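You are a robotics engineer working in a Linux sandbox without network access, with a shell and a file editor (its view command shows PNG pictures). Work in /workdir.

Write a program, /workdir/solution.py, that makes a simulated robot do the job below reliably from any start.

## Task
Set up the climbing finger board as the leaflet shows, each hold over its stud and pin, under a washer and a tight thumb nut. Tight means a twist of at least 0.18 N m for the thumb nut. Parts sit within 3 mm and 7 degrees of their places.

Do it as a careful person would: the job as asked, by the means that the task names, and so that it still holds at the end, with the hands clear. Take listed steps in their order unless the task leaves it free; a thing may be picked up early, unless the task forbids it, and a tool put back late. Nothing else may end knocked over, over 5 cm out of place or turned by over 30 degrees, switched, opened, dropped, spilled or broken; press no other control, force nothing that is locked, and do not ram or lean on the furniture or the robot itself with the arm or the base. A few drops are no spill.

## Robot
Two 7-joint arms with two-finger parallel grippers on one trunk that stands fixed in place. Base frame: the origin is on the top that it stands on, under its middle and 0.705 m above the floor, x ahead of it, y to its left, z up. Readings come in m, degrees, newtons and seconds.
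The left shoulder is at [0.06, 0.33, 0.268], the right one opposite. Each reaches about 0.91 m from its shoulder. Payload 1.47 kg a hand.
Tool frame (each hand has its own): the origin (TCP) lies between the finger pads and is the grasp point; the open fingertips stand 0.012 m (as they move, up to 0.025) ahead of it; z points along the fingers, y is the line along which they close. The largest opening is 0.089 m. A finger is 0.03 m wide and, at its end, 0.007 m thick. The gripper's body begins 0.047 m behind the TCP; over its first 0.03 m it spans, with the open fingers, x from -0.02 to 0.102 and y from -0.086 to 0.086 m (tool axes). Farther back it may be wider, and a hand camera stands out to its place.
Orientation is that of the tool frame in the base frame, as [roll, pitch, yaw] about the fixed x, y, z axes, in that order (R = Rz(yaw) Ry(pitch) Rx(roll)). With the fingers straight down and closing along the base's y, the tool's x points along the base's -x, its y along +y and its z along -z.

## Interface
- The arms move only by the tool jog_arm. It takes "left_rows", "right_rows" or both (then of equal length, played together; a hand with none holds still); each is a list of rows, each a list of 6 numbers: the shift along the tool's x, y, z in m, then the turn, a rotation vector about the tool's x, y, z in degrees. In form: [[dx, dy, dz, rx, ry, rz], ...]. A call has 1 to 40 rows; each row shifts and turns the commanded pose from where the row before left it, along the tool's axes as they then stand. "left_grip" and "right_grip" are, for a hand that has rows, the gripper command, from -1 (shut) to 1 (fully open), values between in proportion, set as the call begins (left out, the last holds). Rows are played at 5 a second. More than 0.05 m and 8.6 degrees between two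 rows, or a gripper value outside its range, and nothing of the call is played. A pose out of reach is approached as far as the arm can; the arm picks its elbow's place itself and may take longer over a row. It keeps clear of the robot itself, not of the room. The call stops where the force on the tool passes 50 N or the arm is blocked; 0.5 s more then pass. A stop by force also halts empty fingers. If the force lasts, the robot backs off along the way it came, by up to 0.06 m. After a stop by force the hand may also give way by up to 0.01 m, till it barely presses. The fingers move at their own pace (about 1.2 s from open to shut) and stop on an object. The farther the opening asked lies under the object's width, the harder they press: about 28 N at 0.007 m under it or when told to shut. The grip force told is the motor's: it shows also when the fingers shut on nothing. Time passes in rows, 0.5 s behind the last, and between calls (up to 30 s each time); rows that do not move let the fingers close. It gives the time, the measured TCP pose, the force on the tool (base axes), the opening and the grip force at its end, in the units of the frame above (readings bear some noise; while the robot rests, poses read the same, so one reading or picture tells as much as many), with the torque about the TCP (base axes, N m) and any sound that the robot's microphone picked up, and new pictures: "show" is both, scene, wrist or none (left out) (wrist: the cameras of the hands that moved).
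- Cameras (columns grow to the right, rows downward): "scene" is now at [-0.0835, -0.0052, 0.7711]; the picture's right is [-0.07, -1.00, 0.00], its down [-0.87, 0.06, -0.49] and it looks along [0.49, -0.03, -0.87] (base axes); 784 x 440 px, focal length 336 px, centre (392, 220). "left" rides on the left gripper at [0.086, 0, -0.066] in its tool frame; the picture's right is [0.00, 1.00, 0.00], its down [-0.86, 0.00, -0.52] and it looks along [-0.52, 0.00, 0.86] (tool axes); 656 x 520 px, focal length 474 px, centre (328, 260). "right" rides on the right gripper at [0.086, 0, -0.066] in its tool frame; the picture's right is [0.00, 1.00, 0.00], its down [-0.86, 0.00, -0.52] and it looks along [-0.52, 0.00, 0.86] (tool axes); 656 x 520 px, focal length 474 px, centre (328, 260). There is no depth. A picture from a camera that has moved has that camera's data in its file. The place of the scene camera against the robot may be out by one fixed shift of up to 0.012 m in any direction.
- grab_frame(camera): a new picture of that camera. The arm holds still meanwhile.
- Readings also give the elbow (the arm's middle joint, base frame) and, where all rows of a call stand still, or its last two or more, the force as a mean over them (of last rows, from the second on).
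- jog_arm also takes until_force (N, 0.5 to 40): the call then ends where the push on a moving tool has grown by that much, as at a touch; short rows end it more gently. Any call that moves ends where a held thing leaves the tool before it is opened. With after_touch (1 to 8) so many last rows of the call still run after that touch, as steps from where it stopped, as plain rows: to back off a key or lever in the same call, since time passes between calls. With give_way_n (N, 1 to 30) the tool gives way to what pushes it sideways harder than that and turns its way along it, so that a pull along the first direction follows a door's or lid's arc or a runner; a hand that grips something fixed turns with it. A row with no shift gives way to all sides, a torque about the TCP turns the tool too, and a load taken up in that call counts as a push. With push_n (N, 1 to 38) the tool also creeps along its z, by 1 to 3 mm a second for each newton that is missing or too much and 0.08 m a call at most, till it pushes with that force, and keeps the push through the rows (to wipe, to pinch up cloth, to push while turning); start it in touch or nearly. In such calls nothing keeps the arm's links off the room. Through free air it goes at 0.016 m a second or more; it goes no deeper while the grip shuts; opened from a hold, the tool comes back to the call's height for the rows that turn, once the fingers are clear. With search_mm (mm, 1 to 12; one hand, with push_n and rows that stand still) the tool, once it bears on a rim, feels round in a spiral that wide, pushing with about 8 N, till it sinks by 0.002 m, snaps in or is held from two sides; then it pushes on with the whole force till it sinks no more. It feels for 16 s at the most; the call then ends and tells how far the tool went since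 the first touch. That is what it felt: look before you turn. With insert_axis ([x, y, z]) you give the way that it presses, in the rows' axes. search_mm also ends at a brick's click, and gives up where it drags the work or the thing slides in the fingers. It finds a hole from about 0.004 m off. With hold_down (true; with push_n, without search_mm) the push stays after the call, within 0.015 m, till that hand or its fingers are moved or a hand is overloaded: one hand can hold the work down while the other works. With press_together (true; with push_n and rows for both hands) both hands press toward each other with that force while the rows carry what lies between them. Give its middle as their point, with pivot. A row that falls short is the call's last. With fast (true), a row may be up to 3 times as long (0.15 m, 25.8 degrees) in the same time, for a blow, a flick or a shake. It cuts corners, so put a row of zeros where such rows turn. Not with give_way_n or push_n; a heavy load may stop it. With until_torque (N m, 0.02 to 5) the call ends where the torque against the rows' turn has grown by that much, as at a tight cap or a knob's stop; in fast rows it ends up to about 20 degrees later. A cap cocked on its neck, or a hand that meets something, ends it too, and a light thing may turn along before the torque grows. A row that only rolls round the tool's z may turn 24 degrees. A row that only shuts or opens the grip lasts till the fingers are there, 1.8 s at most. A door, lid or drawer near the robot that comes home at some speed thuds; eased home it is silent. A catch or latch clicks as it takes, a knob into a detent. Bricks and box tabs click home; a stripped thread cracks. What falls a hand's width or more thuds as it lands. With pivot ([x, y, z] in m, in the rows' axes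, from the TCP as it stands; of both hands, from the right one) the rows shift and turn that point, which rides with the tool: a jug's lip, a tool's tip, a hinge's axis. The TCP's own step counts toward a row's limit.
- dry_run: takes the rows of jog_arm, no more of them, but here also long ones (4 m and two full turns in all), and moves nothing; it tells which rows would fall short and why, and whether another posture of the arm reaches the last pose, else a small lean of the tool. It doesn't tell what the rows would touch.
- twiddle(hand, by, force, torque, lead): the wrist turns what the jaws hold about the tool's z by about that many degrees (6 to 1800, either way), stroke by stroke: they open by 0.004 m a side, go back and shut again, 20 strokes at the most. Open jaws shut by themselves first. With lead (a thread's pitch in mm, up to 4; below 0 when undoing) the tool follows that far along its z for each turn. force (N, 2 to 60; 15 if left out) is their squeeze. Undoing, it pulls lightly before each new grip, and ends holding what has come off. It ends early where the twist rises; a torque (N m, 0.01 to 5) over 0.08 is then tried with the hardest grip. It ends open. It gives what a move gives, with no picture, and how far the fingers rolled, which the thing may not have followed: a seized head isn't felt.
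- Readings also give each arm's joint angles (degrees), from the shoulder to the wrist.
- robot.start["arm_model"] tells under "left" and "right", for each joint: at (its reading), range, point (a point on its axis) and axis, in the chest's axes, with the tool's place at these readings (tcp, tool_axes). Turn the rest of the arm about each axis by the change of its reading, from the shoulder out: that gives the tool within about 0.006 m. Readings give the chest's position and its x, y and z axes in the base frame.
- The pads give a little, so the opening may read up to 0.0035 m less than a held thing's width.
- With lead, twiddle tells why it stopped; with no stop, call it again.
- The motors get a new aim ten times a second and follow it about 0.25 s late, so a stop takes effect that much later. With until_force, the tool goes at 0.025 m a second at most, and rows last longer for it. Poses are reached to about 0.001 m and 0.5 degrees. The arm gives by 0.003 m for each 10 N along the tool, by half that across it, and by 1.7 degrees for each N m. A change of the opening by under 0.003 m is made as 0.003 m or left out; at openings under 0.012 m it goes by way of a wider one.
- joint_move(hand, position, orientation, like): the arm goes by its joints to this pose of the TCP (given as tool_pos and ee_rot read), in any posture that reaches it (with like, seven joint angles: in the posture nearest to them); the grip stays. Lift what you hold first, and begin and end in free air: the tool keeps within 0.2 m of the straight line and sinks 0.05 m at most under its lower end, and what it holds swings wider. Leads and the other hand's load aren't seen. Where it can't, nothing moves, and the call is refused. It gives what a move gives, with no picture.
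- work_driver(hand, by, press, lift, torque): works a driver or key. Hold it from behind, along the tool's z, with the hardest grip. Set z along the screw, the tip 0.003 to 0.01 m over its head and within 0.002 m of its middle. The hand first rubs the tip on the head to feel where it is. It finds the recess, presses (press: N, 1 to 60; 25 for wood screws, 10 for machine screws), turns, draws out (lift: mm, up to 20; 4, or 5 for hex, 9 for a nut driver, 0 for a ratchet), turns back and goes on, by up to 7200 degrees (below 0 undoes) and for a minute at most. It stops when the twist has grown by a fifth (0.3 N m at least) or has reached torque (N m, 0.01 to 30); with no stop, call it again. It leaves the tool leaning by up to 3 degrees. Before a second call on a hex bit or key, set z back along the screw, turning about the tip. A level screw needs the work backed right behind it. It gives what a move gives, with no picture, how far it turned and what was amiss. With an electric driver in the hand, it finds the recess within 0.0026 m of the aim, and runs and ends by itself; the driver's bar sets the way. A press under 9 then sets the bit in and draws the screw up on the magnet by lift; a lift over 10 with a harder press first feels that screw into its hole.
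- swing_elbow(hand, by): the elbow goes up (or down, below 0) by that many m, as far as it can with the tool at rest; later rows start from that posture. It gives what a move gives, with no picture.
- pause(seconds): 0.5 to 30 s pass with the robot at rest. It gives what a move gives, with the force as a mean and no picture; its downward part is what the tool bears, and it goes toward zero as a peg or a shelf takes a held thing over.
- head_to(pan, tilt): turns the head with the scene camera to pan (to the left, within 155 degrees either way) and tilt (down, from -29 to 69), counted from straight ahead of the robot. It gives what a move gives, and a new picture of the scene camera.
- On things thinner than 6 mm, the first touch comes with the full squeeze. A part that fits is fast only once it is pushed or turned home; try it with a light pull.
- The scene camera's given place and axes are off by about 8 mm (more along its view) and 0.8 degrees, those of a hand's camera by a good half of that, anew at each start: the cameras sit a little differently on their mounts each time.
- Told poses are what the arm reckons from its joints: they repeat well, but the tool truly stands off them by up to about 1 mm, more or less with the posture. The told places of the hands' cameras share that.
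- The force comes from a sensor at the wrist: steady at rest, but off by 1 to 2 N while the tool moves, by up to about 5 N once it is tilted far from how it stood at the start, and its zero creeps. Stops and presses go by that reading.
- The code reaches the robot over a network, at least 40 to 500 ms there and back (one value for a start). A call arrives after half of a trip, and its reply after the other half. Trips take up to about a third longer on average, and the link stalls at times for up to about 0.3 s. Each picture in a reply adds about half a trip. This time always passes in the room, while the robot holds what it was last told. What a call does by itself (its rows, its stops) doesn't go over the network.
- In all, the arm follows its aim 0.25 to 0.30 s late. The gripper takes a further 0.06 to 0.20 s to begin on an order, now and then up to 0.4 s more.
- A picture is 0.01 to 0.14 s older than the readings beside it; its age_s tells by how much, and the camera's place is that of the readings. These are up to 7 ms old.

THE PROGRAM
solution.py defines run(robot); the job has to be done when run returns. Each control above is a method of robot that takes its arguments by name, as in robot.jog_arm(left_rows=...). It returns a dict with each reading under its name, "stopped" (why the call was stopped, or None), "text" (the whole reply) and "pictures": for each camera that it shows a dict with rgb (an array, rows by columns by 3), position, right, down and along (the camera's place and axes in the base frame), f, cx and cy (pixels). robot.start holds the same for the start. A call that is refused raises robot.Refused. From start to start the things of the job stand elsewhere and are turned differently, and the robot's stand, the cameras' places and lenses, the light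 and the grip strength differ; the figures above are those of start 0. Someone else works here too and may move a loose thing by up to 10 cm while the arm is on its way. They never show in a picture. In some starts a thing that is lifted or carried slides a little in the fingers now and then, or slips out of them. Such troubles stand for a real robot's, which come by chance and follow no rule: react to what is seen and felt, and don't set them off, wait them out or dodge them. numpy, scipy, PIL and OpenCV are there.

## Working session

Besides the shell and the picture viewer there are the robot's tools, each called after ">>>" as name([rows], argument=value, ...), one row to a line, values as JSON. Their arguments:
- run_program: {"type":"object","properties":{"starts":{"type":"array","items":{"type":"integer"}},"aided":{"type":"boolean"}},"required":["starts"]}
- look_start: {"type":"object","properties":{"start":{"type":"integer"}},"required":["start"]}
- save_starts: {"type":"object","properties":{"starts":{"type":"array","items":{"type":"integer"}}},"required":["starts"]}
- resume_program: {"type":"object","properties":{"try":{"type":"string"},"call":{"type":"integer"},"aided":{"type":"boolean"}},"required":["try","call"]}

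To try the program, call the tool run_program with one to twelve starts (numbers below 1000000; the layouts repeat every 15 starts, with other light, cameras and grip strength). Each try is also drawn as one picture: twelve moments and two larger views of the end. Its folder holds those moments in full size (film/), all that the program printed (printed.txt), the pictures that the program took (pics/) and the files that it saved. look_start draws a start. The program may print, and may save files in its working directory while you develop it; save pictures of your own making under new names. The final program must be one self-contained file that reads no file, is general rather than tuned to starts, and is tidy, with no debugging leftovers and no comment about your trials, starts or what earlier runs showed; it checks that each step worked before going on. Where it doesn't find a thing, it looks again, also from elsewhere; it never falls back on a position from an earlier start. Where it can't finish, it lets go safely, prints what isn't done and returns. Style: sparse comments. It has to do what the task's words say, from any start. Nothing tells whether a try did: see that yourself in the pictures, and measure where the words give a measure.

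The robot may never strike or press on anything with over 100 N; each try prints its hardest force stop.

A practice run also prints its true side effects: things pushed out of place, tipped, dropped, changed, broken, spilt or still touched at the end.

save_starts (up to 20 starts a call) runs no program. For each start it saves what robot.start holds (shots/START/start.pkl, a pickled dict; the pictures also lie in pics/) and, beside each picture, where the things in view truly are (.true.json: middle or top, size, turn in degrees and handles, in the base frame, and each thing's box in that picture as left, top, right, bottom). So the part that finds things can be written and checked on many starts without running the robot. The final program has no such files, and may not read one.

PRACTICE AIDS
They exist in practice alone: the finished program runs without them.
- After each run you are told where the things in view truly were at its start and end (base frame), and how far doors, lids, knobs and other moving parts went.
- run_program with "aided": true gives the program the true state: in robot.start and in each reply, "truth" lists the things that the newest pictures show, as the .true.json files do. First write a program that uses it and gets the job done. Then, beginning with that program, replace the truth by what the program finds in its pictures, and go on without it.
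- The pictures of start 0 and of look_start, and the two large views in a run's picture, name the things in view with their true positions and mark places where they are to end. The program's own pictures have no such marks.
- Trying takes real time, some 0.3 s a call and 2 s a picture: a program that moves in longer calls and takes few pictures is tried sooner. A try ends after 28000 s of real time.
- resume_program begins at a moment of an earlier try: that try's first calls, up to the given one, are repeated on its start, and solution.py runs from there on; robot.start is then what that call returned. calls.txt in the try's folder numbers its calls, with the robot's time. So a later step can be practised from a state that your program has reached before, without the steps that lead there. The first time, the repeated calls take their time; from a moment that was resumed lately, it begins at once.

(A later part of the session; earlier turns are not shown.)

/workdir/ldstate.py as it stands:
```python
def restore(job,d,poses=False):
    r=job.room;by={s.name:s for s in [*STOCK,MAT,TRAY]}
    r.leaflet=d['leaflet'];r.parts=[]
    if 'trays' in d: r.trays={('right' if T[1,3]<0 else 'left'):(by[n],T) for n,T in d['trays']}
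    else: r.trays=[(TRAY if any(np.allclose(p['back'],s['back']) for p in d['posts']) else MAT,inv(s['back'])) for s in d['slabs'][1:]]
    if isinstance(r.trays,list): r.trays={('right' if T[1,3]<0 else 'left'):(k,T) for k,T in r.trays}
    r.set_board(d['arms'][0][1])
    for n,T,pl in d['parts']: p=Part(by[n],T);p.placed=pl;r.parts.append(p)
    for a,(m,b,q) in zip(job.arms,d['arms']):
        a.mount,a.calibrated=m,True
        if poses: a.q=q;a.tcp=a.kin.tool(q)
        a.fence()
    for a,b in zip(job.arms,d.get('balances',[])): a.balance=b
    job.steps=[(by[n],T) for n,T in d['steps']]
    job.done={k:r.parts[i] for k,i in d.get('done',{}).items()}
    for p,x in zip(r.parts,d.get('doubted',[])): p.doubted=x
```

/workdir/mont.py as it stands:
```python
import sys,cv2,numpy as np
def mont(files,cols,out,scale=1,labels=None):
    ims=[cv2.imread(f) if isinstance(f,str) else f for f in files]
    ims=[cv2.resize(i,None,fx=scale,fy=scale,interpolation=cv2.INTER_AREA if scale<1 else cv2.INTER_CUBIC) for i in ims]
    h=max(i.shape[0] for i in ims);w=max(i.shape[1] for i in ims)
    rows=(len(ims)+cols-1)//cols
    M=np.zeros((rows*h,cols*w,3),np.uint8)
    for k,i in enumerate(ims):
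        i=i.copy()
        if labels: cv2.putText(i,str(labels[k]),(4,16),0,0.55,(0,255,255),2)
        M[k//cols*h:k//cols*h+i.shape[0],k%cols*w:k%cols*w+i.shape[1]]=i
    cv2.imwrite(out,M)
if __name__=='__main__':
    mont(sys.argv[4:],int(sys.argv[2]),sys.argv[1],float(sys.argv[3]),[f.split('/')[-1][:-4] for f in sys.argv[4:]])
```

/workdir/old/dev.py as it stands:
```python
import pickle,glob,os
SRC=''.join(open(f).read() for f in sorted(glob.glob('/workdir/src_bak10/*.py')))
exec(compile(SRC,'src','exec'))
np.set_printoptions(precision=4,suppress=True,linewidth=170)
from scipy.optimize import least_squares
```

```bash
cd /workdir/runs/034_start96/pics; python ../../../mont.py ../../../v/a.png 3 0.7 572_left.png 597_right.png 603_left.png 611_left.png 635_left.png 637_left.png; sed -n 536,600p ../calls.txt | tr '\n' ';'; cat 603_left.json; echo; cat 611_left.json
```

```text
536 1284.5 s twiddle;537 1326.4 s twiddle;538 1370.7 s twiddle;539 1383.3 s twiddle;540 1385.1 s jog_arm;541 1385.2 s grab_frame;542 1386.2 s jog_arm;543 1386.3 s grab_frame;544 1390.5 s jog_arm;545 1394.4 s jog_arm;546 1397.0 s joint_move;547 1398.9 s joint_move;548 1399.0 s grab_frame;549 1401.0 s jog_arm;550 1402.0 s swing_elbow;551 1403.1 s jog_arm;552 1404.2 s jog_arm;553 1405.2 s swing_elbow;554 1406.3 s jog_arm;555 1407.3 s jog_arm;556 1407.5 s grab_frame;557 1408.4 s jog_arm;558 1409.4 s jog_arm;559 1410.5 s swing_elbow;560 1411.5 s jog_arm;561 1412.5 s jog_arm;562 1413.9 s jog_arm;563 1414.9 s jog_arm;564 1416.0 s swing_elbow;565 1417.0 s jog_arm;566 1418.0 s jog_arm;567 1418.9 s jog_arm;568 1419.8 s swing_elbow;569 1420.6 s jog_arm;570 1421.5 s jog_arm;571 1422.5 s swing_elbow;572 1423.3 s jog_arm;573 1424.1 s jog_arm;574 1425.0 s jog_arm;575 1427.5 s joint_move;576 1429.4 s joint_move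;577 1431.2 s jog_arm;578 1433.1 s jog_arm;579 1433.2 s grab_frame;580 1434.6 s jog_arm;581 1434.8 s grab_frame;582 1436.5 s jog_arm;583 1436.6 s grab_frame;584 1438.5 s jog_arm;585 1438.6 s grab_frame;586 1440.1 s jog_arm;587 1440.2 s grab_frame;588 1442.7 s jog_arm;589 1442.9 s grab_frame;590 1445.8 s jog_arm;591 1445.9 s grab_frame;592 1448.2 s jog_arm;593 1448.3 s grab_frame;594 1450.6 s jog_arm;595 1450.7 s grab_frame;596 1454.0 s jog_arm;597 1454.1 s grab_frame;598 1456.6 s jog_arm;599 1456.7 s grab_frame;600 1458.5 s jog_arm;{"position": [0.8419, 0.1351, 0.2083], "right": [-0.6839, -0.7292, -0.0225], "down": [-0.7131, 0.6617, 0.2315], "along": [-0.1539, 0.1744, -0.9725], "f": 474.1, "cx": 328.0, "cy": 260.0, "age_s": 0.028}
{"position": [0.8394, 0.1311, 0.1527], "right": [-0.6848, -0.7285, -0.0213], "down": [-0.7119, 0.6624, 0.2333], "along": [-0.1557, 0.1749, -0.9722], "f": 474.1, "cx": 328.0, "cy": 260.0, "age_s": 0.046}
```

View /workdir/v/a.png

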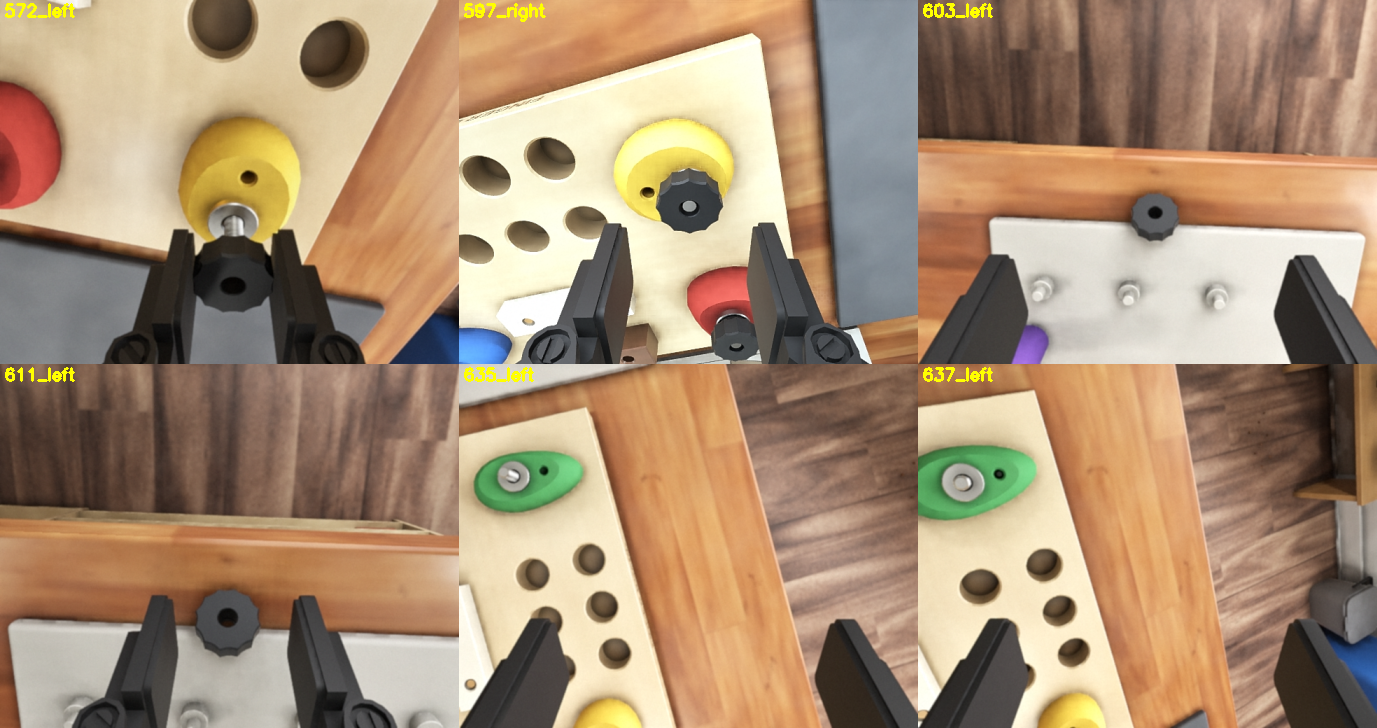

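```bash
cd /workdir; cat src/g_arm.py
```

```text
# ---------------------------------------------------------------- moving an arm

STILL = [0.0] * 6
MARGIN = 3 * MM
SELF_MARGIN = 10 * MM
WANDER = 6    # degrees by which the arm may change its posture of its own accord in one row
FINE_WRIST = np.arange(-171.0, 172, 0.75)


def grip_for(opening):
    return float(np.clip(2 * opening / FULL_OPENING - 1, -1, 1))


class Arm:
    def __init__(self, robot, hand, room):
        self.robot, self.hand, self.room = robot, hand, room
        self.kin = Kinematics(hand, robot.start)
        room.feet += [Solid(piece, flat_pose(*self.kin.shoulder[:2], 0)) for piece in ARM_FOOT]
        self.other = None
        self.mount, self.calibrated = MOUNT, False
        self.balance = np.ones(3, np.float32)
        self.load, self.grip = None, None    # the part in the fingers and its pose in the tool's frame
        self.asked = FULL_OPENING
        self.refused = []    # postures to which no way was found
        self.chance = np.random.default_rng(0)
        self.read(robot.start)

    def read(self, reply):
        get = lambda name: np.array(reply[f"{self.hand}_{name}"], float)
        self.tcp = pose(Rotation.from_euler("xyz", get("ee_rot"), degrees=True).as_matrix(), get("tool_pos"))
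        self.q, self.force, self.torque = get("joint angles"), get("wrist_force"), get("ft_torque")
        self.opening = float(get("grip_width"))
        self.stopped = reply["stopped"]
        self.text = reply["text"]  #D

    def call(self, control, **arguments):
        try:
            reply = getattr(self.robot, control)(**arguments)
        except self.robot.Refused as refusal:
            raise Refusal(f"{control} was refused: {refusal}")
        self.read(reply)
        if self.load and self.opening < self.asked + 1.5 * MM:
            part, self.load = self.load, None
            part.move(shifted(self.tcp @ self.grip, -UP * max((self.tcp @ self.grip)[2, 3] - BOARD_TOP, 0)))
            part.doubted = True
            raise Trouble(f"the {part.shape.name} slipped out of the fingers")
        return reply

    def look(self):
        return View(self.robot.grab_frame(camera=self.hand)["pictures"][self.hand], self)

    def rows(self, start, end, step):
        spin = rotvec(start[:3, :3].T @ end[:3, :3])
        n = int(max(distance(start, end) / step, np.degrees(np.linalg.norm(spin)) / 8)) + 1
        shift = (end[:3, 3] - start[:3, 3]) / n
        axes = start[:3, :3] @ Rotation.from_rotvec(np.outer(np.arange(n) / n, spin)).as_matrix()
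        return [np.r_[R.T @ shift, np.degrees(spin) / n].tolist() for R in axes]

    def elbow_gap(self, T):
        """How far the upper arm and the elbow would at worst stay from the leaflet after one row to T."""
        kin = self.kin
        q = kin.follow(self.q[None], T)[:, -1]
        wander = np.linalg.svd(kin.jacobian(*kin.frames(q))[0])[0][:, -1] * WANDER
        gaps = self.room.leaflet_gap(kin.balls(q + [wander, -wander])) - kin.radius
        return gaps[:, kin.around_elbow].min()

    def jog(self, *poses, **options):
        """Straight moves through the poses. Returns whether they ran to their end."""
        if poses and min(map(self.elbow_gap, [self.tcp, *poses])) < 0.04:
            return all(self.creep(T, **options) for T in poses)
        return self.play(poses, **options)

    def creep(self, T, step=0.03, **options):
        """Goes to T one row at a time, as the elbow may sink onto the leaflet in a call with more."""
        turning = turn_between(self.tcp, T)
        count = int(max(distance(self.tcp, T) / min(4 * step, 0.012), turning / 3)) + 1
        for left in range(count, 0, -1):
            way = np.r_[T[:3, 3] - self.tcp[:3, 3], rotvec(T[:3, :3] @ self.tcp[:3, :3].T) * (turning > 1)]
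            goal = nudged(self.tcp, way / left)
            if not self.clear_elbow(goal):
                self.stopped = "its elbow would touch the leaflet"
                return False
            if not self.play([goal], **options):
                return False
            note('hemmed', self.q, 'gap %.1f real %.1f' % (self.elbow_gap(self.tcp) * 1e3, (self.room.leaflet_gap(self.kin.balls(self.q[None])) - self.kin.radius)[:, self.kin.around_elbow].min() * 1e3), 'z %.1f' % (self.tcp[2, 3] * 1e3))  #D
        return True

    def clear_elbow(self, goal):
        """Raises the elbow if need be, and returns whether a row to the goal is then safe."""
        for _ in range(8):
            if self.elbow_gap(goal) < 0.022 and self.kin.slack(self.q) > LIMIT_SLACK:
                self.call("swing_elbow", hand=self.hand, by=0.03)
            here = self.elbow_gap(self.tcp)
            if self.elbow_gap(goal) >= min(2 * MM, here):
                return True
            if here < 2 * MM:
                break
            self.play([shifted(self.tcp, UP * 0.5 * MM)])    # the elbow swings in steps; try from another posture
            note('shaken', self.q)  #D
        return False

    def play(self, poses, step=0.03, opening=None, rest=0, **options):
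        rows, last = [], self.tcp
        for T in poses:
            rows += self.rows(last, T, step)
            last = T
        rows += [STILL] * rest
        if opening is not None:
            self.asked, options[f"{self.hand}_grip"] = opening, grip_for(opening)
        for k in range(0, len(rows), 40):
            self.call("jog_arm", **{f"{self.hand}_rows": rows[k:k + 40]}, **options)
            if self.stopped:
                break
        return not self.stopped and distance(self.tcp, last) < 6 * MM and turn_between(self.tcp, last) < 3

    def must_jog(self, *poses, **options):
        if not self.jog(*poses, **options):
            raise Trouble(f"the {self.hand} arm fell short: {self.stopped}")

    def set_opening(self, opening):
        self.jog(opening=opening, rest=1)

    def fence(self):
        """Keeps the first joint out of the range in which the shoulder's housing would graze the leaflet."""
        kin, angles = self.kin, np.arange(*self.kin.limits[0])
        balls = kin.balls(np.outer(angles, np.eye(7)[0]))[:, kin.link <= 1]
        grazing = angles[(self.room.clearance(balls) - kin.radius[kin.link <= 1]).min(1) < 0.013]
        kin.limits[0] = (grazing[grazing < self.q[0]].max(initial=kin.limits[0, 0]),
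                         grazing[grazing > self.q[0]].min(initial=kin.limits[0, 1]))

    def gaps(self, Q, low=False):
        """The least clearance of each posture. The arm stays above all parts, unless it is to work low."""
        kin, room = self.kin, self.room
        B, r, link = kin.balls(Q), kin.radius, kin.link
        far, hand = link >= 3, link == 7
        if low:
            arm = far & ~hand
            near = np.minimum(B[:, arm, 2], room.gap(B[:, arm], room.slabs + room.things(self.load), 0.09))
            gap = np.minimum((near - r[arm]).min(1), (room.clearance(B[:, ~hand]) - r[~hand]).min(1))
        else:
            arm, lowest = far, (B[:, far, 2] - r[far]).min(1)
            if self.load:
                p, R = kin.frames(Q)
                held = apply(self.grip, self.load.shape.points)
                lowest = np.minimum(lowest, p[:, 7, 2] + (R[:, 7, 2] @ held.T).min(1))
            gap = np.minimum(0.012 + 3 * (lowest - PARTS_HEIGHT), (room.clearance(B) - r).min(1))
        gap = np.minimum(gap, (room.headroom(B[:, arm]) - r[arm]).min(1) + 0.02)
        outer = link >= 4
        gap = np.minimum(gap, B[:, outer, 0].min(1) + 0.2)
        column = to_segment(B[:, outer], kin.shoulder * [1, 1, 0], kin.shoulder) - 0.055
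        gap = np.minimum(gap, (column - r[outer]).min(1) - SELF_MARGIN)
        for near, away in ((link <= 2, link >= 5), (link == 3, hand)):
            apart = np.linalg.norm(B[:, near, None][:, ::2] - B[:, None, away][:, :, ::2], axis=-1)
            gap = np.minimum(gap, (apart - r[near, None][::2] - r[away][::2]).min((1, 2)) - SELF_MARGIN)
        theirs = cKDTree(self.other.kin.balls(self.other.q[None])[0])
        apart = theirs.query(B[:, link >= 2], distance_upper_bound=0.25)[0]
        return np.minimum(gap, (apart - r[link >= 2] - 0.07).min(1))

    def strain(self, Q, gap):
        """How much a posture is to be avoided."""
        bend = Q[..., 5]
        wrist = np.maximum(25 - bend, 0) + 40 * (bend < 0) + np.maximum(bend - 130, 0)
        tight = sum(np.maximum(below - gap, 0) * rate for below, rate in ((0.036, 20), (0.022, 150), (0.012, 400)))
        drooping = sum(np.maximum(np.abs(Q[..., 1]) - over, 0) * rate for over, rate in ((70, 0.02), (82, 0.1)))
        return tight + drooping + wrist * 0.02 + np.maximum(25 - self.kin.slack(Q), 0) * 0.05

    def trace(self, Q, goals, low=True, steps=4):
        """Where straight moves through the goals lead from each of the postures, and the worst strain on the way."""
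        cost = np.zeros(len(Q))
        for goal in goals:
            path = self.kin.follow(Q, goal, steps)
            gap = self.gaps(path.reshape(-1, 7), low).reshape(path.shape[:2])
            reached = np.linalg.norm(self.kin.frames(path[:, -1])[0][:, 7] - goal[:3, 3], axis=1) < MM
            ok = reached & (gap.min(1) >= MARGIN) & (self.kin.slack(path).min(1) > 1)
            strain = self.strain(path, gap).max(1) + np.abs(np.diff(path, axis=1)).max((1, 2)) * 0.01
            cost = np.maximum(cost, np.where(ok, strain, np.inf))
            Q = path[:, -1]
        return Q, cost

    def barred(self, Q):
        return np.any([np.abs(Q - q).max(1) < 14 for q in self.refused], 0)

    def rated(self, Q, low=False):
        gap = self.gaps(Q, low)
        return np.where((gap < MARGIN) | (self.kin.slack(Q) < 1) | self.barred(Q), np.inf, self.strain(Q, gap))

    def best_posture(self, T, then=()):
        """The easiest posture at T from which the straight moves `then` stay clear, and its cost."""
        way = lambda Q: np.linalg.norm(Q - self.q, axis=1) * 0.004
        Q = self.kin.postures(T)
        if 0 < len(Q) < 120:
            Q = self.kin.postures(T, FINE_WRIST)
        if not len(Q):
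            return None, np.inf
        cost = self.rated(Q)
        keep = np.argsort(cost + way(Q))[:24]
        Q, cost = Q[keep], cost[keep]
        if then and cost[0] < np.inf:
            cost = np.maximum(cost, self.trace(Q, then)[1])
            ends = self.kin.postures(then[-1], FINE_WRIST) if cost.min() > 2.5 else []
            if len(ends):
                ends = ends[np.argsort(self.rated(ends, True))[:12]]
                starts, back = self.trace(ends, [*then[-2::-1], T], steps=8)
                back = np.max([back, self.rated(starts), self.rated(ends, True)], 0)
                Q, cost = np.vstack([Q, starts]), np.r_[cost, back]
        k = (cost + way(Q)).argmin()
        return Q[k], (cost + way(Q))[k]

    def route(self, goal):
        """Joint-space waypoints to the goal, with as much room around the arm as can be had."""
        ends = self.gaps(np.array([self.q, goal]))

        def free(a, b):
            Q = np.linspace(a, b, int(np.abs(b - a).max() / 3) + 2)
            need = np.full(len(Q), leeway)
            for end, gap in zip((self.q, goal), ends):
                need = np.minimum(need, gap - MM + np.abs(Q - end).max(1) * leeway / 50)
            return np.all(self.gaps(Q) >= need) and not np.any(self.barred(Q) & (np.abs(Q - self.q).max(1) > 28))

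        def lifted(q, by):
            return self.kin.follow(q[None], shifted(self.kin.tool(q), UP * by), 3)[0, -1]

        ways = ([[goal]] + [[lifted((self.q + goal) / 2, by), goal] for by in (0.03, 0.07)]
                + [[lifted(self.q, by), lifted(goal, by), goal] for by in (0.04, 0.09, 0.15)])
        for leeway in (0.02, 0.011, 0.005):
            for way in ways:
                if self.kin.slack(np.array(way)).min() > 0.9 and all(map(free, [self.q] + way, way)):
                    return way
            way = self.explore(goal, free)
            if way:
                return way
        self.refused.append(goal)
        raise Refusal(f"no free way for the {self.hand} arm")

    def explore(self, goal, free):
        """A way found by growing trees of postures from both ends, or None."""
        trees = [([self.q], [-1]), ([goal], [-1])]
        low, high = self.kin.limits.T + [[15], [-15]]

        def grow(tree, target, reach):
            k = np.linalg.norm(np.array(tree[0]) - target, axis=1).argmin()
            step = target - tree[0][k]
            new = tree[0][k] + step * min(1, reach / (np.abs(step).max() + 1e-9))
            if not free(tree[0][k], new):
                return None
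            tree[0].append(new)
            tree[1].append(k)
            return new

        def branch(tree):
            k, nodes = len(tree[0]) - 1, []
            while k >= 0:
                nodes.append(tree[0][k])
                k = tree[1][k]
            return nodes

        for n in range(600):
            middle = self.q + (goal - self.q) * self.chance.random()
            middle[1] *= self.chance.random()
            sample = np.clip(middle + self.chance.normal(size=7) * (10 + n / 8), low, high)
            new = grow(trees[n % 2], sample, self.chance.choice((15, 50)))
            if new is not None and grow(trees[1 - n % 2], new, 400) is not None:
                nodes = branch(trees[0])[::-1] + branch(trees[1])[1:]
                way, k = [], 0
                while k < len(nodes) - 1:
                    k = next(j for j in range(len(nodes) - 1, k, -1) if j == k + 1 or free(nodes[k], nodes[j]))
                    way.append(nodes[k])
                return way
        return None

    def legs(self, a, b):
        """Splits a joint move so that the tool stays near the straight line in each piece."""
        p = self.kin.frames(np.linspace(a, b, 15))[0][:, 7]
        astray = to_segment(p, p[0], p[-1] + 1e-9).max() > 0.1 or p[:, 2].min() < min(p[0, 2], p[-1, 2]) - 0.03
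        if astray or np.abs(b - a).max() > 150:
            return self.legs(a, (a + b) / 2) + self.legs((a + b) / 2, b)
        return [b]

    def joint_leg(self, a, b, splits=2):
        T = self.kin.tool(b)
        angles = Rotation.from_matrix(T[:3, :3]).as_euler("xyz", degrees=True)
        try:
            self.call("joint_move", hand=self.hand, position=T[:3, 3].tolist(), orientation=angles.tolist(),
                      like=b.tolist())
        except Refusal:
            note('refused leg', splits, self.q, b, show(T), 'gap %.1f' % (self.gaps(b[None])[0] * 1e3))  #D
            if not splits:
                self.refused.append(b)
                raise
            self.joint_leg(a, (a + b) / 2, splits - 1)
            return self.joint_leg((a + b) / 2, b, splits - 1)
        if self.stopped or np.abs(self.q - b).max() > 30:
            raise Trouble(f"the {self.hand} arm left its way: {self.stopped}")

    def travel(self, goal):
        last = self.q
        for waypoint in self.route(goal):
            for q in self.legs(last, waypoint):
                self.joint_leg(last, q)
                last = q

    def go(self, T, then=()):
        """Goes to T above the parts, straight if that leaves the arm well placed for the moves `then`."""
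        q, cost = self.best_posture(T, then)
        path = self.kin.follow(self.q[None], T, 16)[0]
        gap = self.gaps(path)
        smooth = np.abs(np.diff(path, axis=0)).max() < 14 and self.kin.slack(path).min() > 20
        if smooth and gap.min() > min(gap[0], gap[-1], 0.02) - MM and gap[-1] >= MARGIN:
            strain = max(self.strain(path[-1], gap[-1]), self.trace(path[-1:], then)[1][0])
            if strain < cost + 0.2 and distance(self.kin.tool(path[-1]), T) < MM:
                return self.must_jog(T, step=0.025 if self.load else 0.045)
        for _ in range(3):
            if not np.isfinite(cost):
                break
            try:
                return self.travel(q)
            except Refusal:
                q, cost = self.best_posture(T, then)
        raise Trouble(f"no posture of the {self.hand} arm reaches {np.round(T[:3, 3], 3)}")

    def raised(self, T, load=None, grip=None):
        """T lifted until the hand, and a part in it, are above all other parts."""
        hand = self.kin.link == 7
        lowest = (apply(T, self.kin.centre[hand])[:, 2] - self.kin.radius[hand]).min()
        if load:
            lowest = min(lowest, apply(T @ grip, load.shape.points)[:, 2].min())
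        return shifted(T, UP * max(PARTS_HEIGHT + 0.008 - lowest, 0))

    def rise(self):
        T = self.raised(self.tcp, self.load, self.grip)
        if distance(T, self.tcp) > MM:
            self.must_jog(T, step=0.02)

    def viewpoint(self, target, reach, bearing, slant, roll):
        """Tool pose from which the camera, `slant` off the plumb line toward the bearing, looks at the target."""
        sight = swing(UP, turn(2, bearing) @ turn(1, slant) @ UP) @ hand_down(roll)
        camera = pose(sight @ turn(2, 90) @ turn(0, -7), target - reach * sight[:, 2])
        return camera @ inv(self.mount)

    def observe(self, target, reach, stations, rolls=range(0, 360, 30)):
        """A picture of the target from the easiest of the stations (bearing, slant), or None."""
        options = [self.viewpoint(target, reach, *station, roll) for station in stations for roll in rolls]
        options.sort(key=lambda T: turn_between(T, self.tcp) + 300 * distance(T, self.tcp))
        best, least, found = None, np.inf, 0
        for T in options:
            cost = self.best_posture(T)[1]
            found += np.isfinite(cost)
            if cost < least:
                best, least = T, cost
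            if least < 0.5 or found >= 6 and least < 2.5:
                break
        if best is None:
            return None
        self.go(best)
        return self.look()

    def park(self):
        """Out of the other arm's way, high over the side of the bench."""
        side = np.sign(self.kin.shoulder[1])
        place = self.kin.shoulder + (0.36, 0.18 * side, 0.1)
        if np.linalg.norm(self.tcp[:3, 3] - place) > 0.02:
            self.rise()
            yaw = heading(self.tcp[:, 0])
            self.go(min((pose(hand_down(yaw + more), place) for more in (0, 60, -60, 120, -120, 180)),
                        key=lambda T: self.best_posture(T)[1]))
```

```bash
cd /workdir; cat src/f_room.py; cat src/i_plan.py
```

```text
# ---------------------------------------------------------------- obstacles

LEAFLET_SIDE = np.array([[-0.003, 0.0], [0.149, 0.265], [0.193, 0.0]])    # foot, top edge and heel
LEAFLET_HALF_WIDTH = 0.213
MAST = [((0, 0, 0), (0, 0, .07), .05), ((-.05, 0, .115), (.05, 0, .115), .035),
        ((0, 0, .11), (-.16, 0, .74), .03), ((-.16, 0, .78), (-.08, 0, .78), .11)]
ARM_FOOT = [post([(67, 0), (67, 14)], 0, 0), post([(49, 0), (49, 200)], 0, 0)]
CLUTTER_HEIGHT = 0.23
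PARTS_HEIGHT = 0.085
COMPASS = turn(2, np.arange(0, 360, 22.5))[:, :2, 0]


def to_segment(points, a, b):
    t = np.clip((points - a) @ (b - a) / ((b - a) @ (b - a)), 0, 1)
    return np.linalg.norm(points - a - t[..., None] * (b - a), axis=-1)


class Solid:
    """A prism around a shape."""

    def __init__(self, shape, T):
        self.back = inv(T)
        self.walls = (shape.points[:, :2] @ COMPASS.T).max(0)
        self.low, self.high = shape.points[:, 2].min(), shape.height
        points = apply(T, shape.points)
        self.box = points.min(0) - 0.005, points.max(0) + 0.005

    def beside(self, points):
        return (apply(self.back, points)[..., :2] @ COMPASS.T - self.walls).max(-1)

    def gap(self, points):
        z, side = points @ self.back[2, :3] + self.back[2, 3], self.beside(points)
        cap = np.maximum(z - self.high, self.low - z)
        return np.hypot(np.maximum(side, 0), np.maximum(cap, 0)) + np.minimum(np.maximum(side, cap), 0)


class Part:
    def __init__(self, shape, T):
        self.shape = shape
        self.placed = self.doubted = self.moved = self.studied = self.tightened = False
        self.failures = []    # tool poses of the grasps that came to nothing
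        self.sought = None    # the pose around which it was last looked for in vain
        self.move(T)

    def move(self, T):
        self.pose, self.solid, self.middle = T, Solid(self.shape, T), apply(T, self.shape.middle)


class Room:
    """What is known of the bench. Until the leaflet is found, nothing under its height counts as free."""

    def __init__(self):
        self.board = self.leaflet = None
        self.trays = {}    # the mat or tray at each hand's end of the board, with its pose
        self.slabs, self.posts, self.feet, self.parts = [], [], [], []

    def set_board(self, T):
        for part in self.parts:
            if part.placed:
                part.move(T @ inv(self.board) @ part.pose)
        self.board, panels = T, [(BOARD, T), *self.trays.values()]
        self.slabs = [Solid(*panel) for panel in panels]
        self.posts = [Solid(post, place) for shape, place in panels for post in shape.posts]

    def set_tray(self, hand, shape, T):
        self.trays[hand] = shape, T
        self.set_board(self.board)

    def on_board(self, point):
        return self.slabs[0].beside(point) < 0

    def in_hole(self, shape, T):
        """Whether a part at T is a peg that stands or leans in one of the board's holes."""
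        foot = apply(inv(self.board), T[:3, 3])
        off = np.linalg.norm(np.array(PEG_HOLES) * MM - foot[:2], axis=1).min()
        return shape is PEG and T[2, 2] > 0.7 and off < 9 * MM and 0 < foot[2] < BOARD_TOP + 3 * MM

    def leaflet_gap(self, points):
        if self.leaflet is None:
            return np.ones(points.shape[:-1])
        p = apply(inv(self.leaflet), points)
        foot, top, heel = LEAFLET_SIDE
        side = np.minimum(to_segment(p[..., 1:], foot, top), to_segment(p[..., 1:], top, heel))
        side = np.where(p[..., 2] < np.interp(p[..., 1], *LEAFLET_SIDE.T), 0, side)
        return np.hypot(side, np.maximum(np.abs(p[..., 0]) - LEAFLET_HALF_WIDTH, 0))

    def clearance(self, points):
        """Distance to the camera mast and the leaflet's stand."""
        mast = np.min([to_segment(points, np.array(a), np.array(b)) - r for a, b, r in MAST], 0)
        return np.minimum(mast, self.leaflet_gap(points))

    def headroom(self, points):
        """Distance to the unknown things that may stand away from the board, the mat and the tray."""
        if self.leaflet is None:
            return points[..., 2] - LEAFLET_SIDE[1, 1]
        gap = points[..., 2] - CLUTTER_HEIGHT
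        low = gap < 0.08
        inside = 0.14 - np.min([slab.beside(points[low]) for slab in self.slabs], 0)
        gap[low] = np.hypot(np.maximum(inside, 0), np.maximum(gap[low], 0))
        return gap

    def gap(self, points, solids, horizon):
        """Distance to the nearest of the solids, up to the horizon."""
        flat = points.reshape(-1, 3)
        gap, low, high = np.full(len(flat), horizon), flat.min(0) - horizon, flat.max(0) + horizon
        for solid in solids:
            if (solid.box[0] < high).all() and (solid.box[1] > low).all():
                near = ((flat > solid.box[0] - horizon) & (flat < solid.box[1] + horizon)).all(1)
                gap[near] = np.minimum(gap[near], solid.gap(flat[near]))
        return gap.reshape(points.shape[:-1])

    def things(self, but=None):
        return self.posts + self.feet + [part.solid for part in self.parts if part is not but]

    def settled(self, shape, T):
        """T moved onto the surface that the part all but rests on."""
        tops = [top for kind, place in self.trays.values() if kind is TRAY
                for top in apply(place, np.array(PEDESTALS) * MM)]
        for top in tops if shape is WASHER and T[2, 2] > 0.95 else ():
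            off = T[:3, 3] - top
            if np.linalg.norm(off[:2]) < 7 * MM and abs(off[2]) < 14 * MM:
                return pose(p=top + np.clip(off, -1.2 * MM, 1.2 * MM) * (1, 1, 0))
        points = apply(T, shape.points)
        gap = min(points[:, 2].min(), self.gap(points, self.slabs, 0.02).min())
        return shifted(T, -UP * gap) if -6 * MM < gap < 3.5 * MM and not self.in_hole(shape, T) else T

    def bears(self, part):
        """Whether a part could be lying there: on something, and not inside anything."""
        if self.in_hole(part.shape, part.pose):
            return True
        points = apply(part.pose, np.vstack([part.shape.points, (part.shape.points + part.shape.middle) / 2]))
        others = [p.solid for p in self.parts if not p.doubted]
        under = min(points[:, 2].min(), self.gap(points, self.slabs + self.posts + others, 0.02).min())
        sunk = min(points[:, 2].min(), self.gap(points, self.slabs, 0.02).min())
        return under < 5 * MM and sunk > -3 * MM and self.clearance(part.middle) > 4 * MM

    def hand_gaps(self, T, openings, but):
        """How far the hand stays from the surfaces under it and from the things around it."""
        points = apply(T, np.vstack([finger_points(round(w, 3)) for w in openings] + [BODY_POINTS]))
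        low = points[points[:, 2] < 0.1]
        tall = self.clearance(points[::17]).min() - 2 * MM
        if tall < 0.02:
            tall = self.clearance(points[::2]).min() - 2 * MM
        if not len(low):
            return 0.02, tall
        return (min(low[:, 2].min(), self.gap(low, self.slabs, 0.01).min()),
                min(tall, self.gap(low, self.things(but), 0.01).min()))


class Assembly:
    """The board with the rungs and holds on it, to be fitted as one shape; all parts hide what is behind them."""
    middle = BOARD.middle
    corners = BOARD.points[BOARD.points[:, 2] > 0][[0, 1, 3, 2, 0]]

    def __init__(self, room):
        self.room = room
        self.pieces = [(BOARD, np.eye(4), None)] + [(part.shape, inv(room.board) @ part.pose, part)
                                                    for part in room.parts if part.placed and not part.shape.round]

    def border(self, eye, spacing):
        for a, b in zip(self.corners, self.corners[1:]):
            P = beads(a, b, 3 * spacing)[1:-1]
            yield P, unit(np.cross(eye - P, b - a)), "any"

    def edges(self, eye, spacing):
        steps, found = np.arange(0.002, 0.11, 0.004), []
        for shape, T, part in self.pieces:
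            others = [other.solid for other in self.room.parts if other is not part]
            groups = shape.edges(apply(inv(T), eye), spacing) + ([] if part else list(self.border(eye, spacing)))
            for P, N, inside in groups:
                if len(P):
                    P = apply(T, P)
                    rays = apply(self.room.board, P[:, None] + unit(eye - P)[:, None] * steps[:, None])
                    shown = (self.room.gap(rays, others, 2 * MM) > np.minimum(0.15 * steps - MM, 1.5 * MM)).all(1)
                    found.append((P[shown], N[shown] @ T[:3, :3].T, inside))
        return found


def lattice(corners, spacing):
    """Points on the faces of a six-sided body, whose eight corners are given as by block."""
    c = corners.reshape(2, 2, 2, 3)
    counts = [int(np.linalg.norm(np.diff(c, axis=k), axis=-1).max() / spacing) + 2 for k in range(3)]
    a, b, d = (np.linspace((1, 0), (0, 1), n) for n in counts)
    shell = np.ones(counts, bool)
    shell[1:-1, 1:-1, 1:-1] = False
    return np.einsum("ai,bj,dk,ijkn->abdn", a, b, d, c)[shell]


@lru_cache(None)
def finger_points(opening):
    return np.vstack([lattice(piece, 0.0045 if k % 4 < 2 else 0.009) for k, piece in enumerate(finger_bodies(opening))])


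BODY_POINTS = np.vstack([lattice(piece, 0.011) for piece in (
    np.vstack([block((-22, 26), (-53, 53), (-45,)), block((-40, 38), (-50, 50), (-150,))]),
    block((-59, -30), (-17, 17), (-123, -79)),
    np.vstack([block((20, 35), (-6, 6), (-125,)), block((72, 92), (-6, 6), (-88,))]),
    block((-17, 17), (-16, 16), (-17, 17)) @ turn(1, CAMERA_TILT) + (0.092, 0, -0.078))])


# ---------------------------------------------------------------- choosing a grasp

MOST_SLANT = 69    # of the tool against the plumb line
GAP_MOUTH = -0.142    # the board's y of a place past its corner, but well short of the table's edge


@dataclass(eq=False)
class Pinch:
    """A line through a part, in its own frame, along which the fingers can close."""
    centre: np.ndarray
    axes: np.ndarray    # of the tool, before it leans
    width: float
    depths: tuple    # how far past the line the fingertips may reach, in mm, best first
    cost: float = 0.0

    def tool(self, lean, aside, depth):
        offset = (-aside * MM, 0, depth * MM - tip_reach(self.width))
        return pose(self.axes @ turn(1, lean), self.centre) @ pose(p=offset)


@lru_cache(None)
def pinches(shape):
    middle = shape.middle
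    if shape is WASHER:
        return [Pinch(middle, hand_down(yaw), 22 * MM, (4.5, 3, 1.4)) for yaw in range(0, 360, 30)]
    if shape is NUT:
        return ([Pinch(UP * 10 * MM, hand_down(yaw + off_flat), 28.4 * MM, (6.5, 4.5, 3, 1), 0.15 * abs(off_flat))
                 for off_flat in (0, -10, 10) for yaw in range(15, 360, 30)]
                + [Pinch(middle, turn(0, side), shape.height, (7, 3), 1) for side in (90, -90)])
    if shape is PEG:
        return ([Pinch(UP * z * MM, hand_down(yaw), 25 * MM, (10, 7, 4.5), cost)
                 for yaw in range(0, 360, 30) for z, cost in ((56, 0), (63, 0.4), (46, 0.4))]
                + [Pinch(middle, turn(0, side), shape.height, (7, 2), 3) for side in (90, -90)])
    if shape in RUNGS.values():
        depth = middle[2] / MM
        return [pinch for yaw in (0, 180) for x in (0, -12, 12, -24, 24, -36, 36) for pinch in (
            Pinch(middle + (x * MM, 0, 0), hand_down(yaw), 24 * MM, (depth - 3, depth / 2 - 1), abs(x) * 0.03),
            Pinch(middle + (x * MM, 0, 0), hand_down(yaw), 24 * MM, (depth - 9.5,), 9 + abs(x) * 0.03),
            *(Pinch(middle + (x * MM, side * 9 * MM, 0), turn(0, -90 * side) @ hand_down(yaw), shape.height, (4,),
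                    1 + abs(x) * 0.03) for side in (-1, 1)))]
    ring, found = shape.points[np.isclose(shape.points[:, 2], 8 * MM)], []
    for yaw in range(0, 360, 10):
        R = hand_down(yaw)
        a, b = (np.average(ring, 0, np.exp(side * ring @ R[:, 1] / (0.3 * MM))) for side in (1, -1))
        width, skew = np.ptp(ring @ R[:, 1]), angle_between(a - b, R[:, 1])
        if skew < 9 and width < 83 * MM:
            cost = 0.08 * skew + 0.03 * (width / MM - 50) + 0.5 * max(width / MM - 74, 0)
            found.append(Pinch((a + b) / 2 - UP * MM, R, width, (4.8, 3.2), cost))
    return found


def approach(T):
    """The way by which the fingers leave a part without rubbing it."""
    return unit(UP - T[:3, 1] * T[2, 1])


@dataclass(eq=False)
class Plan:
    arm: Arm
    part: Part
    tool: np.ndarray    # in the part's frame
    width: float
    opening: float    # for the way down to the part
    goal: np.ndarray    # of the part
    release: float    # opening at the goal
    cost: float
    mounts: bool = False


def fingertips(T, width):
    return apply(T, block((-15, 15), (-width / 2 / MM - 6, width / 2 / MM + 6), (tip_reach(width) / MM,)))


def rounded(T, step):
    return np.round(np.r_[T[:3, :3].ravel() * 20, T[:3, 3] / step] + 0.13).astype(int).tobytes()


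class Planner:
    """Looks for the easiest way for one arm to take a part from where it lies to one of several goals.

    At a stretch it searches more finely, and takes the part with the very tips of the fingers.
    """

    def __init__(self, room, arm, part, stretch=False):
        self.room, self.arm, self.part, self.stretch = room, arm, part, stretch
        self.tightness, self.strains, self.in_range = {}, {}, {}

    def room_for(self, T, width, plays):
        """The cost of the tightness around the hand at T, and the opening to come or go with."""
        key = rounded(T, 0.3 * MM), width, plays
        if key in self.tightness:
            return self.tightness[key]
        tips, best = fingertips(T, width), (np.inf, None)
        clear = min(tips[:, 2].min(), self.room.gap(tips, self.room.slabs, 0.01).min()) > 0.4 * MM
        for k, play in enumerate(plays if clear else ()):
            opening = min(width + play * MM, FULL_OPENING)
            surface, things = self.room.hand_gaps(T, (width, opening), self.part)
            for by in (0.012, 0.025, 0.045) if min(surface, things) > 0.4 * MM else ():
                things = min(things, self.room.hand_gaps(shifted(T, approach(T) * by), (opening,), self.part)[1])
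            cost = 0.3 * k + 0.4 * max(2 - surface / MM, 0) + 0.15 * max(4 - things / MM, 0)
            if surface > 0.4 * MM and things > 0.8 * MM and cost < best[0]:
                best = cost, opening
            if best[0] < 0.3 * (k + 1):
                break
        self.tightness[key] = best
        return best

    def strain(self, T, grip=None):
        """The cost of the arm's posture for coming straight down to T."""
        key = rounded(T, 0.003 if self.stretch and grip is None else 0.03)
        if key not in self.strains:
            above = self.arm.raised(T, None if grip is None else self.part, grip)
            self.strains[key] = self.arm.best_posture(above, [T])[1]
        return self.strains[key]

    def reachable(self, T):
        key = rounded(T, 0.015)
        if key not in self.in_range:
            self.in_range[key] = (angle_between(T[:3, 2], -UP) < MOST_SLANT
                                  and len(self.arm.kin.postures(shifted(T, UP * 0.04))) > 0)
        return self.in_range[key]

    def arrival(self, tool, width, goals):
        """The best of the goals, each given as (cost, pose), with its whole cost and the opening to leave with."""
        options = []
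        for cost, goal in goals:
            T = goal @ tool
            if len(options) < 5 and self.reachable(T):
                tight, opening = self.room_for(T, width, (10, 6))
                if tight < np.inf and self.strain(T, inv(tool)) < np.inf:
                    options.append((cost + tight + self.strain(T, inv(tool)), goal, opening))
                    if options[-1][0] < cost + 0.8:
                        break
        return min(options, key=lambda option: option[0], default=(np.inf, None, None))

    def search(self, goals_for, mounts=False, limit=np.inf):
        """goals_for(tool, width, start) lists the goals for a grasp of the part that lies at start."""
        shape, T = self.part.shape, self.part.pose
        if shape in (WASHER, PEG):
            T = T @ pose(turn(2, heading((UP if abs(T[2, 2]) < 0.99 else self.room.board[:3, 0]) @ T[:3, :3])))
        candidates = []
        for start in [T, T @ shape.half_turn(0)][:1 + shape.reversible]:
            for pinch in pinches(shape):
                for lean in [*range(-180, 180, 5 if self.stretch else 10), 67]:
                    R = start[:3, :3] @ pinch.axes @ turn(1, lean)
                    slant, off_axis = angle_between(R[:, 2], -UP), angle_between(R[:, 2], -start[:3, 2])
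                    if slant < MOST_SLANT and not (mounts and off_axis > MOST_SLANT) and abs(R[2, 1]) < 0.5:
                        failed = sum(turn_between(R, failure) < 25 for failure in self.part.failures)
                        cost = pinch.cost + 0.02 * (off_axis + slant) + 3 * abs(R[2, 1]) + 1.5 * failed
                        candidates.append((cost + 0.001 * turn_between(R, self.arm.tcp), start, pinch, lean))
        best, found = None, 0
        for cost, start, pinch, lean in sorted(candidates, key=lambda c: c[0]):
            if cost + 0.6 + 0.15 * found > limit:
                break
            depths = pinch.depths[-1:] if self.stretch else pinch.depths
            if not self.reachable(start @ pinch.tool(lean, 0, depths[0])):
                continue
            shallow = 0.6 + len(self.part.failures)
            shifts = sorted((0.05 * abs(aside) + 0.2 * (pinch.depths[0] - depth) + shallow * (depth < 2), aside, depth)
                            for aside in (0, -5, 5, -10, 10) for depth in depths)
            tried = 0
            for extra, aside, depth in shifts:
                tool = pinch.tool(lean, aside, depth)
                if cost + extra + 0.6 > limit or tried > 2:
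                    break
                tight, opening = self.room_for(start @ tool, pinch.width, (14, 9, 5))
                if cost + extra + tight + 0.6 >= limit:
                    continue
                total = cost + extra + tight + self.strain(start @ tool)
                if total + 0.3 >= limit:
                    break
                tried += 1
                more, goal, release = self.arrival(tool, pinch.width, goals_for(tool, pinch.width, start))
                found += more < np.inf
                if total + more < limit:
                    limit, back = total + more, inv(self.part.pose) @ start
                    best = Plan(self.arm, self.part, back @ tool, pinch.width, opening, goal @ inv(back), release,
                                limit, mounts)
        return best

    def direct(self, target, limit=np.inf):
        """A plan that ends with the part at its place on the board; a washer is let go a little above it."""
        shape = self.part.shape
        target = shifted(self.room.board @ target, UP * NUT_START * (shape is NUT))

        def goals(tool, width, start):
            if not shape.round:
                return [(0, target @ flat_pose(0, 0, 0, yaw)) for yaw in (0, 180)[:1 + shape.reversible]]
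            now, then = heading((start @ tool)[:, 1]), heading((target @ tool)[:, 1])
            drop = max(3.5 * MM - fingertips(tool, width)[:, 2].min(), 2 * MM) if shape is WASHER else 0
            return [(max(drop - 6 * MM, 0) * 300, target @ flat_pose(0, 0, drop, yaw - then))
                    for yaw in sorted(range(0, 360, 30), key=lambda yaw: abs(wrapped(yaw - now))) if drop < 10 * MM]

        return self.search(goals, True, limit)

    def spots(self, away_from, count=5):
        """Free places near the middle of the bench; on the board itself only for want of better."""
        room, shape = self.room, self.part.shape
        size = shape.size if shape is PEG else np.linalg.norm((shape.points - shape.middle)[:, :2], axis=1).max()
        holes = apply(room.board, np.c_[PEG_HOLES, np.zeros(6)] * MM)[:, :2]
        steps, places = np.arange(-0.16, 0.161, 0.01), []
        for slab in room.slabs:
            grid = apply(inv(slab.back), [(x, y, slab.high) for x in steps for y in steps])
            places.append(grid[slab.beside(grid) < -size - 0.012])
        places = np.vstack(places)
        free = np.minimum(room.gap(places + UP * 5 * MM, room.things(self.part), 0.09), room.clearance(places) - 0.04)
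        free = np.minimum(free, cKDTree(holes).query(places[:, :2])[0] - 0.005) - size
        cost = np.linalg.norm(places - room.board[:3, 3], axis=1) + 12 * np.maximum(0.04 - free, 0)
        cost[places[:, 2] > BOARD_TOP / 2] += np.inf if shape is PEG or away_from is not None else 0.3
        cost[free < 0.006] = np.inf
        if away_from is not None:
            cost[np.linalg.norm(places - away_from, axis=1) < 0.13] = np.inf
        spots = []
        while len(spots) < count and cost.min() < np.inf:
            spots.append(places[cost.argmin()])
            cost[np.linalg.norm(places - spots[-1], axis=1) < 0.08] = np.inf
        return spots

    def resting_goals(self, tilts, away_from=None):
        """A lister of goals on free spots, with the part's axis at one of the tilts, given as (cost, degrees)."""
        shape, spots = self.part.shape, self.spots(away_from)

        def goals(tool, width, start):
            axis, found = start[:3, 2], []
            toward = axis if axis[2] > -0.9 else -(start @ tool)[:3, 2] + 0.05 * (start @ tool)[:3, 0]
            for cost, tilt in tilts:
                R = swing(axis, turn(2, heading(toward)) @ turn(1, tilt) @ UP) @ start[:3, :3]
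                own, tips = (-((p - shape.middle) @ R[2]).min() for p in (shape.points, fingertips(tool, width)))
                drop = max(tips + MM - own, 0.5 * MM)
                if angle_between(R @ tool[:3, 2], -UP) < MOST_SLANT and drop < 8 * MM:
                    found += [(cost + 0.2 * k + 400 * drop,
                               pose(turn(2, yaw) @ R, spot + UP * (own + drop)) @ pose(p=-shape.middle))
                              for k, spot in enumerate(spots) for yaw in (0, 45, -45, 90, -90, 135, -135, 180)]
            return found

        return goals

    def aside(self, tilts, away_from=None, limit=np.inf):
        """A plan that sets the part down on a free spot, for a better grasp or to be out of the way."""
        return self.search(self.resting_goals(tilts, away_from), False, limit)

    def unload(self):
        """A plan that sets down the part that the arm holds."""
        arm, tool = self.arm, inv(self.arm.grip)
        for tilts in (righting_tilts(self.part.shape), [(0, 90)]):
            goals = self.resting_goals(tilts)(tool, arm.opening, arm.tcp @ arm.grip)
            cost, goal, release = self.arrival(tool, arm.opening, goals)
            if goal is not None:
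                return Plan(arm, self.part, tool, arm.opening, release, goal, release, cost)
        return None

    def shove(self):
        """The ends of a stroke of the shut fingers that pushes the part out of the gap beside the board, or None."""
        room, part, board = self.room, self.part, levelled(self.room.board)
        inner, *others = (slab.beside(part.middle) for slab in room.slabs)
        outer, (x, y, _) = min(others, default=np.inf), apply(inv(board), part.middle)
        if min(inner, outer) < 0 or inner + outer > 0.05 or y < GAP_MOUTH + 0.01:
            return None
        x += np.sign(x) * (outer - inner) / 2
        touch = apply(inv(board) @ part.pose, part.shape.points)[:, 1].max() + 0.015
        places = beads(*((x, at, tip_reach(0) + 1.5 * MM) for at in (touch + 0.009, touch + GAP_MOUTH - y)), 0.012)
        options = []
        for yaw in (-90, 90):
            way = [board @ pose(hand_down(yaw), place) for place in places]
            way = list(takewhile(lambda T: min(room.hand_gaps(T, (0,), part)) > 0.5 * MM, way))
            if len(way) > 2:
                stroke = way[0], way[-1]
                options.append((self.arm.best_posture(self.arm.raised(way[0]), stroke)[1] - 0.5 * len(way), stroke))
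        cost, stroke = min(options, key=lambda option: option[0], default=(np.inf, None))
        return stroke if cost < np.inf else None


def righting_tilts(shape):
    """Tilts from which a part that is let go comes to stand upright, each with its cost."""
    return [(0, 0)] if shape is PEG else [(0, 0), (1, 15), (2, 25)] + [(3, 35), (4, 45)] * (shape is not NUT)
```

```bash
cd /workdir; grep -c "slipped out" runs/0{2,3}*/log.txt | grep -v ":0" | tr '\n' ' '; echo; ls runs | sed 's/_start.*//' | sort | uniq -c | tr '\n' ' '; echo; cat hook.py; cat devsol.py; cat dev.py; nproc; free -g
```

```text
runs/022_start47/log.txt:1 runs/024_start33/log.txt:1 runs/026_start39/log.txt:1 runs/026_start79/log.txt:1 runs/027_start48/log.txt:2 runs/027_start56/log.txt:1 runs/027_start61/log.txt:1 runs/029_start72/log.txt:1 runs/029_start87/log.txt:2 runs/031_start15/log.txt:4 runs/031_start17/log.txt:2 runs/031_start19/log.txt:4 runs/031_start22/log.txt:4 runs/031_start24/log.txt:6 runs/031_start26/log.txt:4 runs/032_start17/log.txt:1 runs/032_start19/log.txt:1 runs/032_start22/log.txt:1 runs/032_start23/log.txt:1 runs/033_start17/log.txt:3 runs/033_start19/log.txt:3 runs/033_start22/log.txt:4 runs/033_start23/log.txt:4 
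      1 002       1 003      12 004       1 005       1 006       1 007       1 008       1 009       1 010       1 011       8 012       9 013       1 014       1 015      10 016       1 017      10 018       1 019       1 020       1 021       6 022       1 023       8 024       1 025       6 026      12 027      12 028      12 029       1 030       6 031       4 032       4 033      12 034 
# development hooks: log calls, save pictures and state
import time as _t
_LOG=open('log.txt','w',buffering=1);_N=[0];_T0=_t.process_time();_CALLS=[0];_NOW=[0]
def note(*a): print(f'[{_CALLS[0]} p{_N[0]} t{_NOW[0]:.0f} c{_t.process_time()-_T0:.0f}]',*a,file=_LOG)
def show(T): return 'p%s r%s'%(' '.join('%.1f'%x for x in T[:3,3]*1e3).join('[]'),' '.join('%.1f'%x for x in Rotation.from_matrix(T[:3,:3]).as_euler('xyz',degrees=True)).join('[]'))
np.set_printoptions(precision=2,suppress=True,linewidth=200)
def _look(self):
    r=self.robot.grab_frame(camera=self.hand);p=r['pictures'][self.hand];_CALLS[0]+=1
    d=dict(p,opening=self.opening,hand=self.hand,mount=self.mount,balance=self.balance,board=self.room.board,calibrated=self.calibrated,placed=[x.placed for x in self.room.parts],q=self.q,tcp=self.tcp,truth=r.get('truth'),load=self.load and self.load.shape.name,grip=self.grip,parts=[(x.shape.name,x.pose) for x in self.room.parts])
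    d['rgb']=cv2.imencode('.png',p['rgb'])[1]
    pickle.dump(d,open(f'p{_N[0]:03d}.pkl','wb'));v=View(p,self);v.n=_N[0];_N[0]+=1
    return v
Arm.look=_look
_read=Arm.read
def read(self,reply): _read(self,reply);_NOW[0]=reply['time_s']
Arm.read=read
_call=Arm.call
def call(self,control,**a):
    try: reply=_call(self,control,**a);_CALLS[0]+=1
    except Refusal as e: note('REFUSED',e);raise
    except Trouble as e: _CALLS[0]+=1;note('SLIP',control,self.stopped,self.opening,show(self.tcp));raise
    if control=='twiddle':
        if 'fingers rolled' not in reply:
            import re;note('KEYS',list(reply));reply['fingers rolled']=float(re.search(r'fingers rolled: (\S+)',reply['text']).group(1))
    extra=' '.join(l for l in self.text.splitlines() if not l.startswith(('left_','right_','time_s','chest','head pan')))
    if self.stopped or control not in('jog_arm','joint_move') or any(w in extra for w in('leant','heard','sound','short','touch')):
        note('  ',self.hand,control,{k:v for k,v in a.items() if 'rows' not in k and k not in('like','hand','position','orientation')},'|',str(self.stopped)[:100],'|',extra.replace(str(self.stopped),'~')[:200],'F',self.force,'z%.1f'%(self.tcp[2,3]*1e3))
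    return reply
Arm.call=call
def save_state(job,name='state.pkl'):
    r=job.room
    pickle.dump(dict(leaflet=r.leaflet,board=r.board,trays=[(s.name,T) for s,T in r.trays.values()],parts=[(p.shape.name,p.pose,p.placed) for p in r.parts],
      arms=[(a.mount,r.board,a.q) for a in job.arms],balances=[a.balance for a in job.arms],steps=[(s.name,T) for s,T in job.steps or []],calls=_CALLS[0],done={k:r.parts.index(p) for k,p in getattr(job,'done',{}).items()},doubted=[p.doubted for p in r.parts]),open(name,'wb'))
exec(open('/workdir/ldstate.py').read())
def load_state(job,name):
    d=pickle.load(open(name,'rb'));restore(job,d);_CALLS[0]=d['calls'];return d
exec(open('/workdir/dev.py').read());exec(open('/workdir/hook.py').read())
_run=run
def run(robot):
    _run(robot)
import pickle,glob,os
SRC=''.join(open(f).read() for f in sorted(glob.glob('/workdir/src/*.py')))
exec(compile(SRC,'src','exec'))
np.set_printoptions(precision=4,suppress=True,linewidth=170)
from scipy.optimize import least_squares
2
               total        used        free      shared  buff/cache   available
Mem:               3           0           3           0           0           3
Swap:              0           0           0
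```

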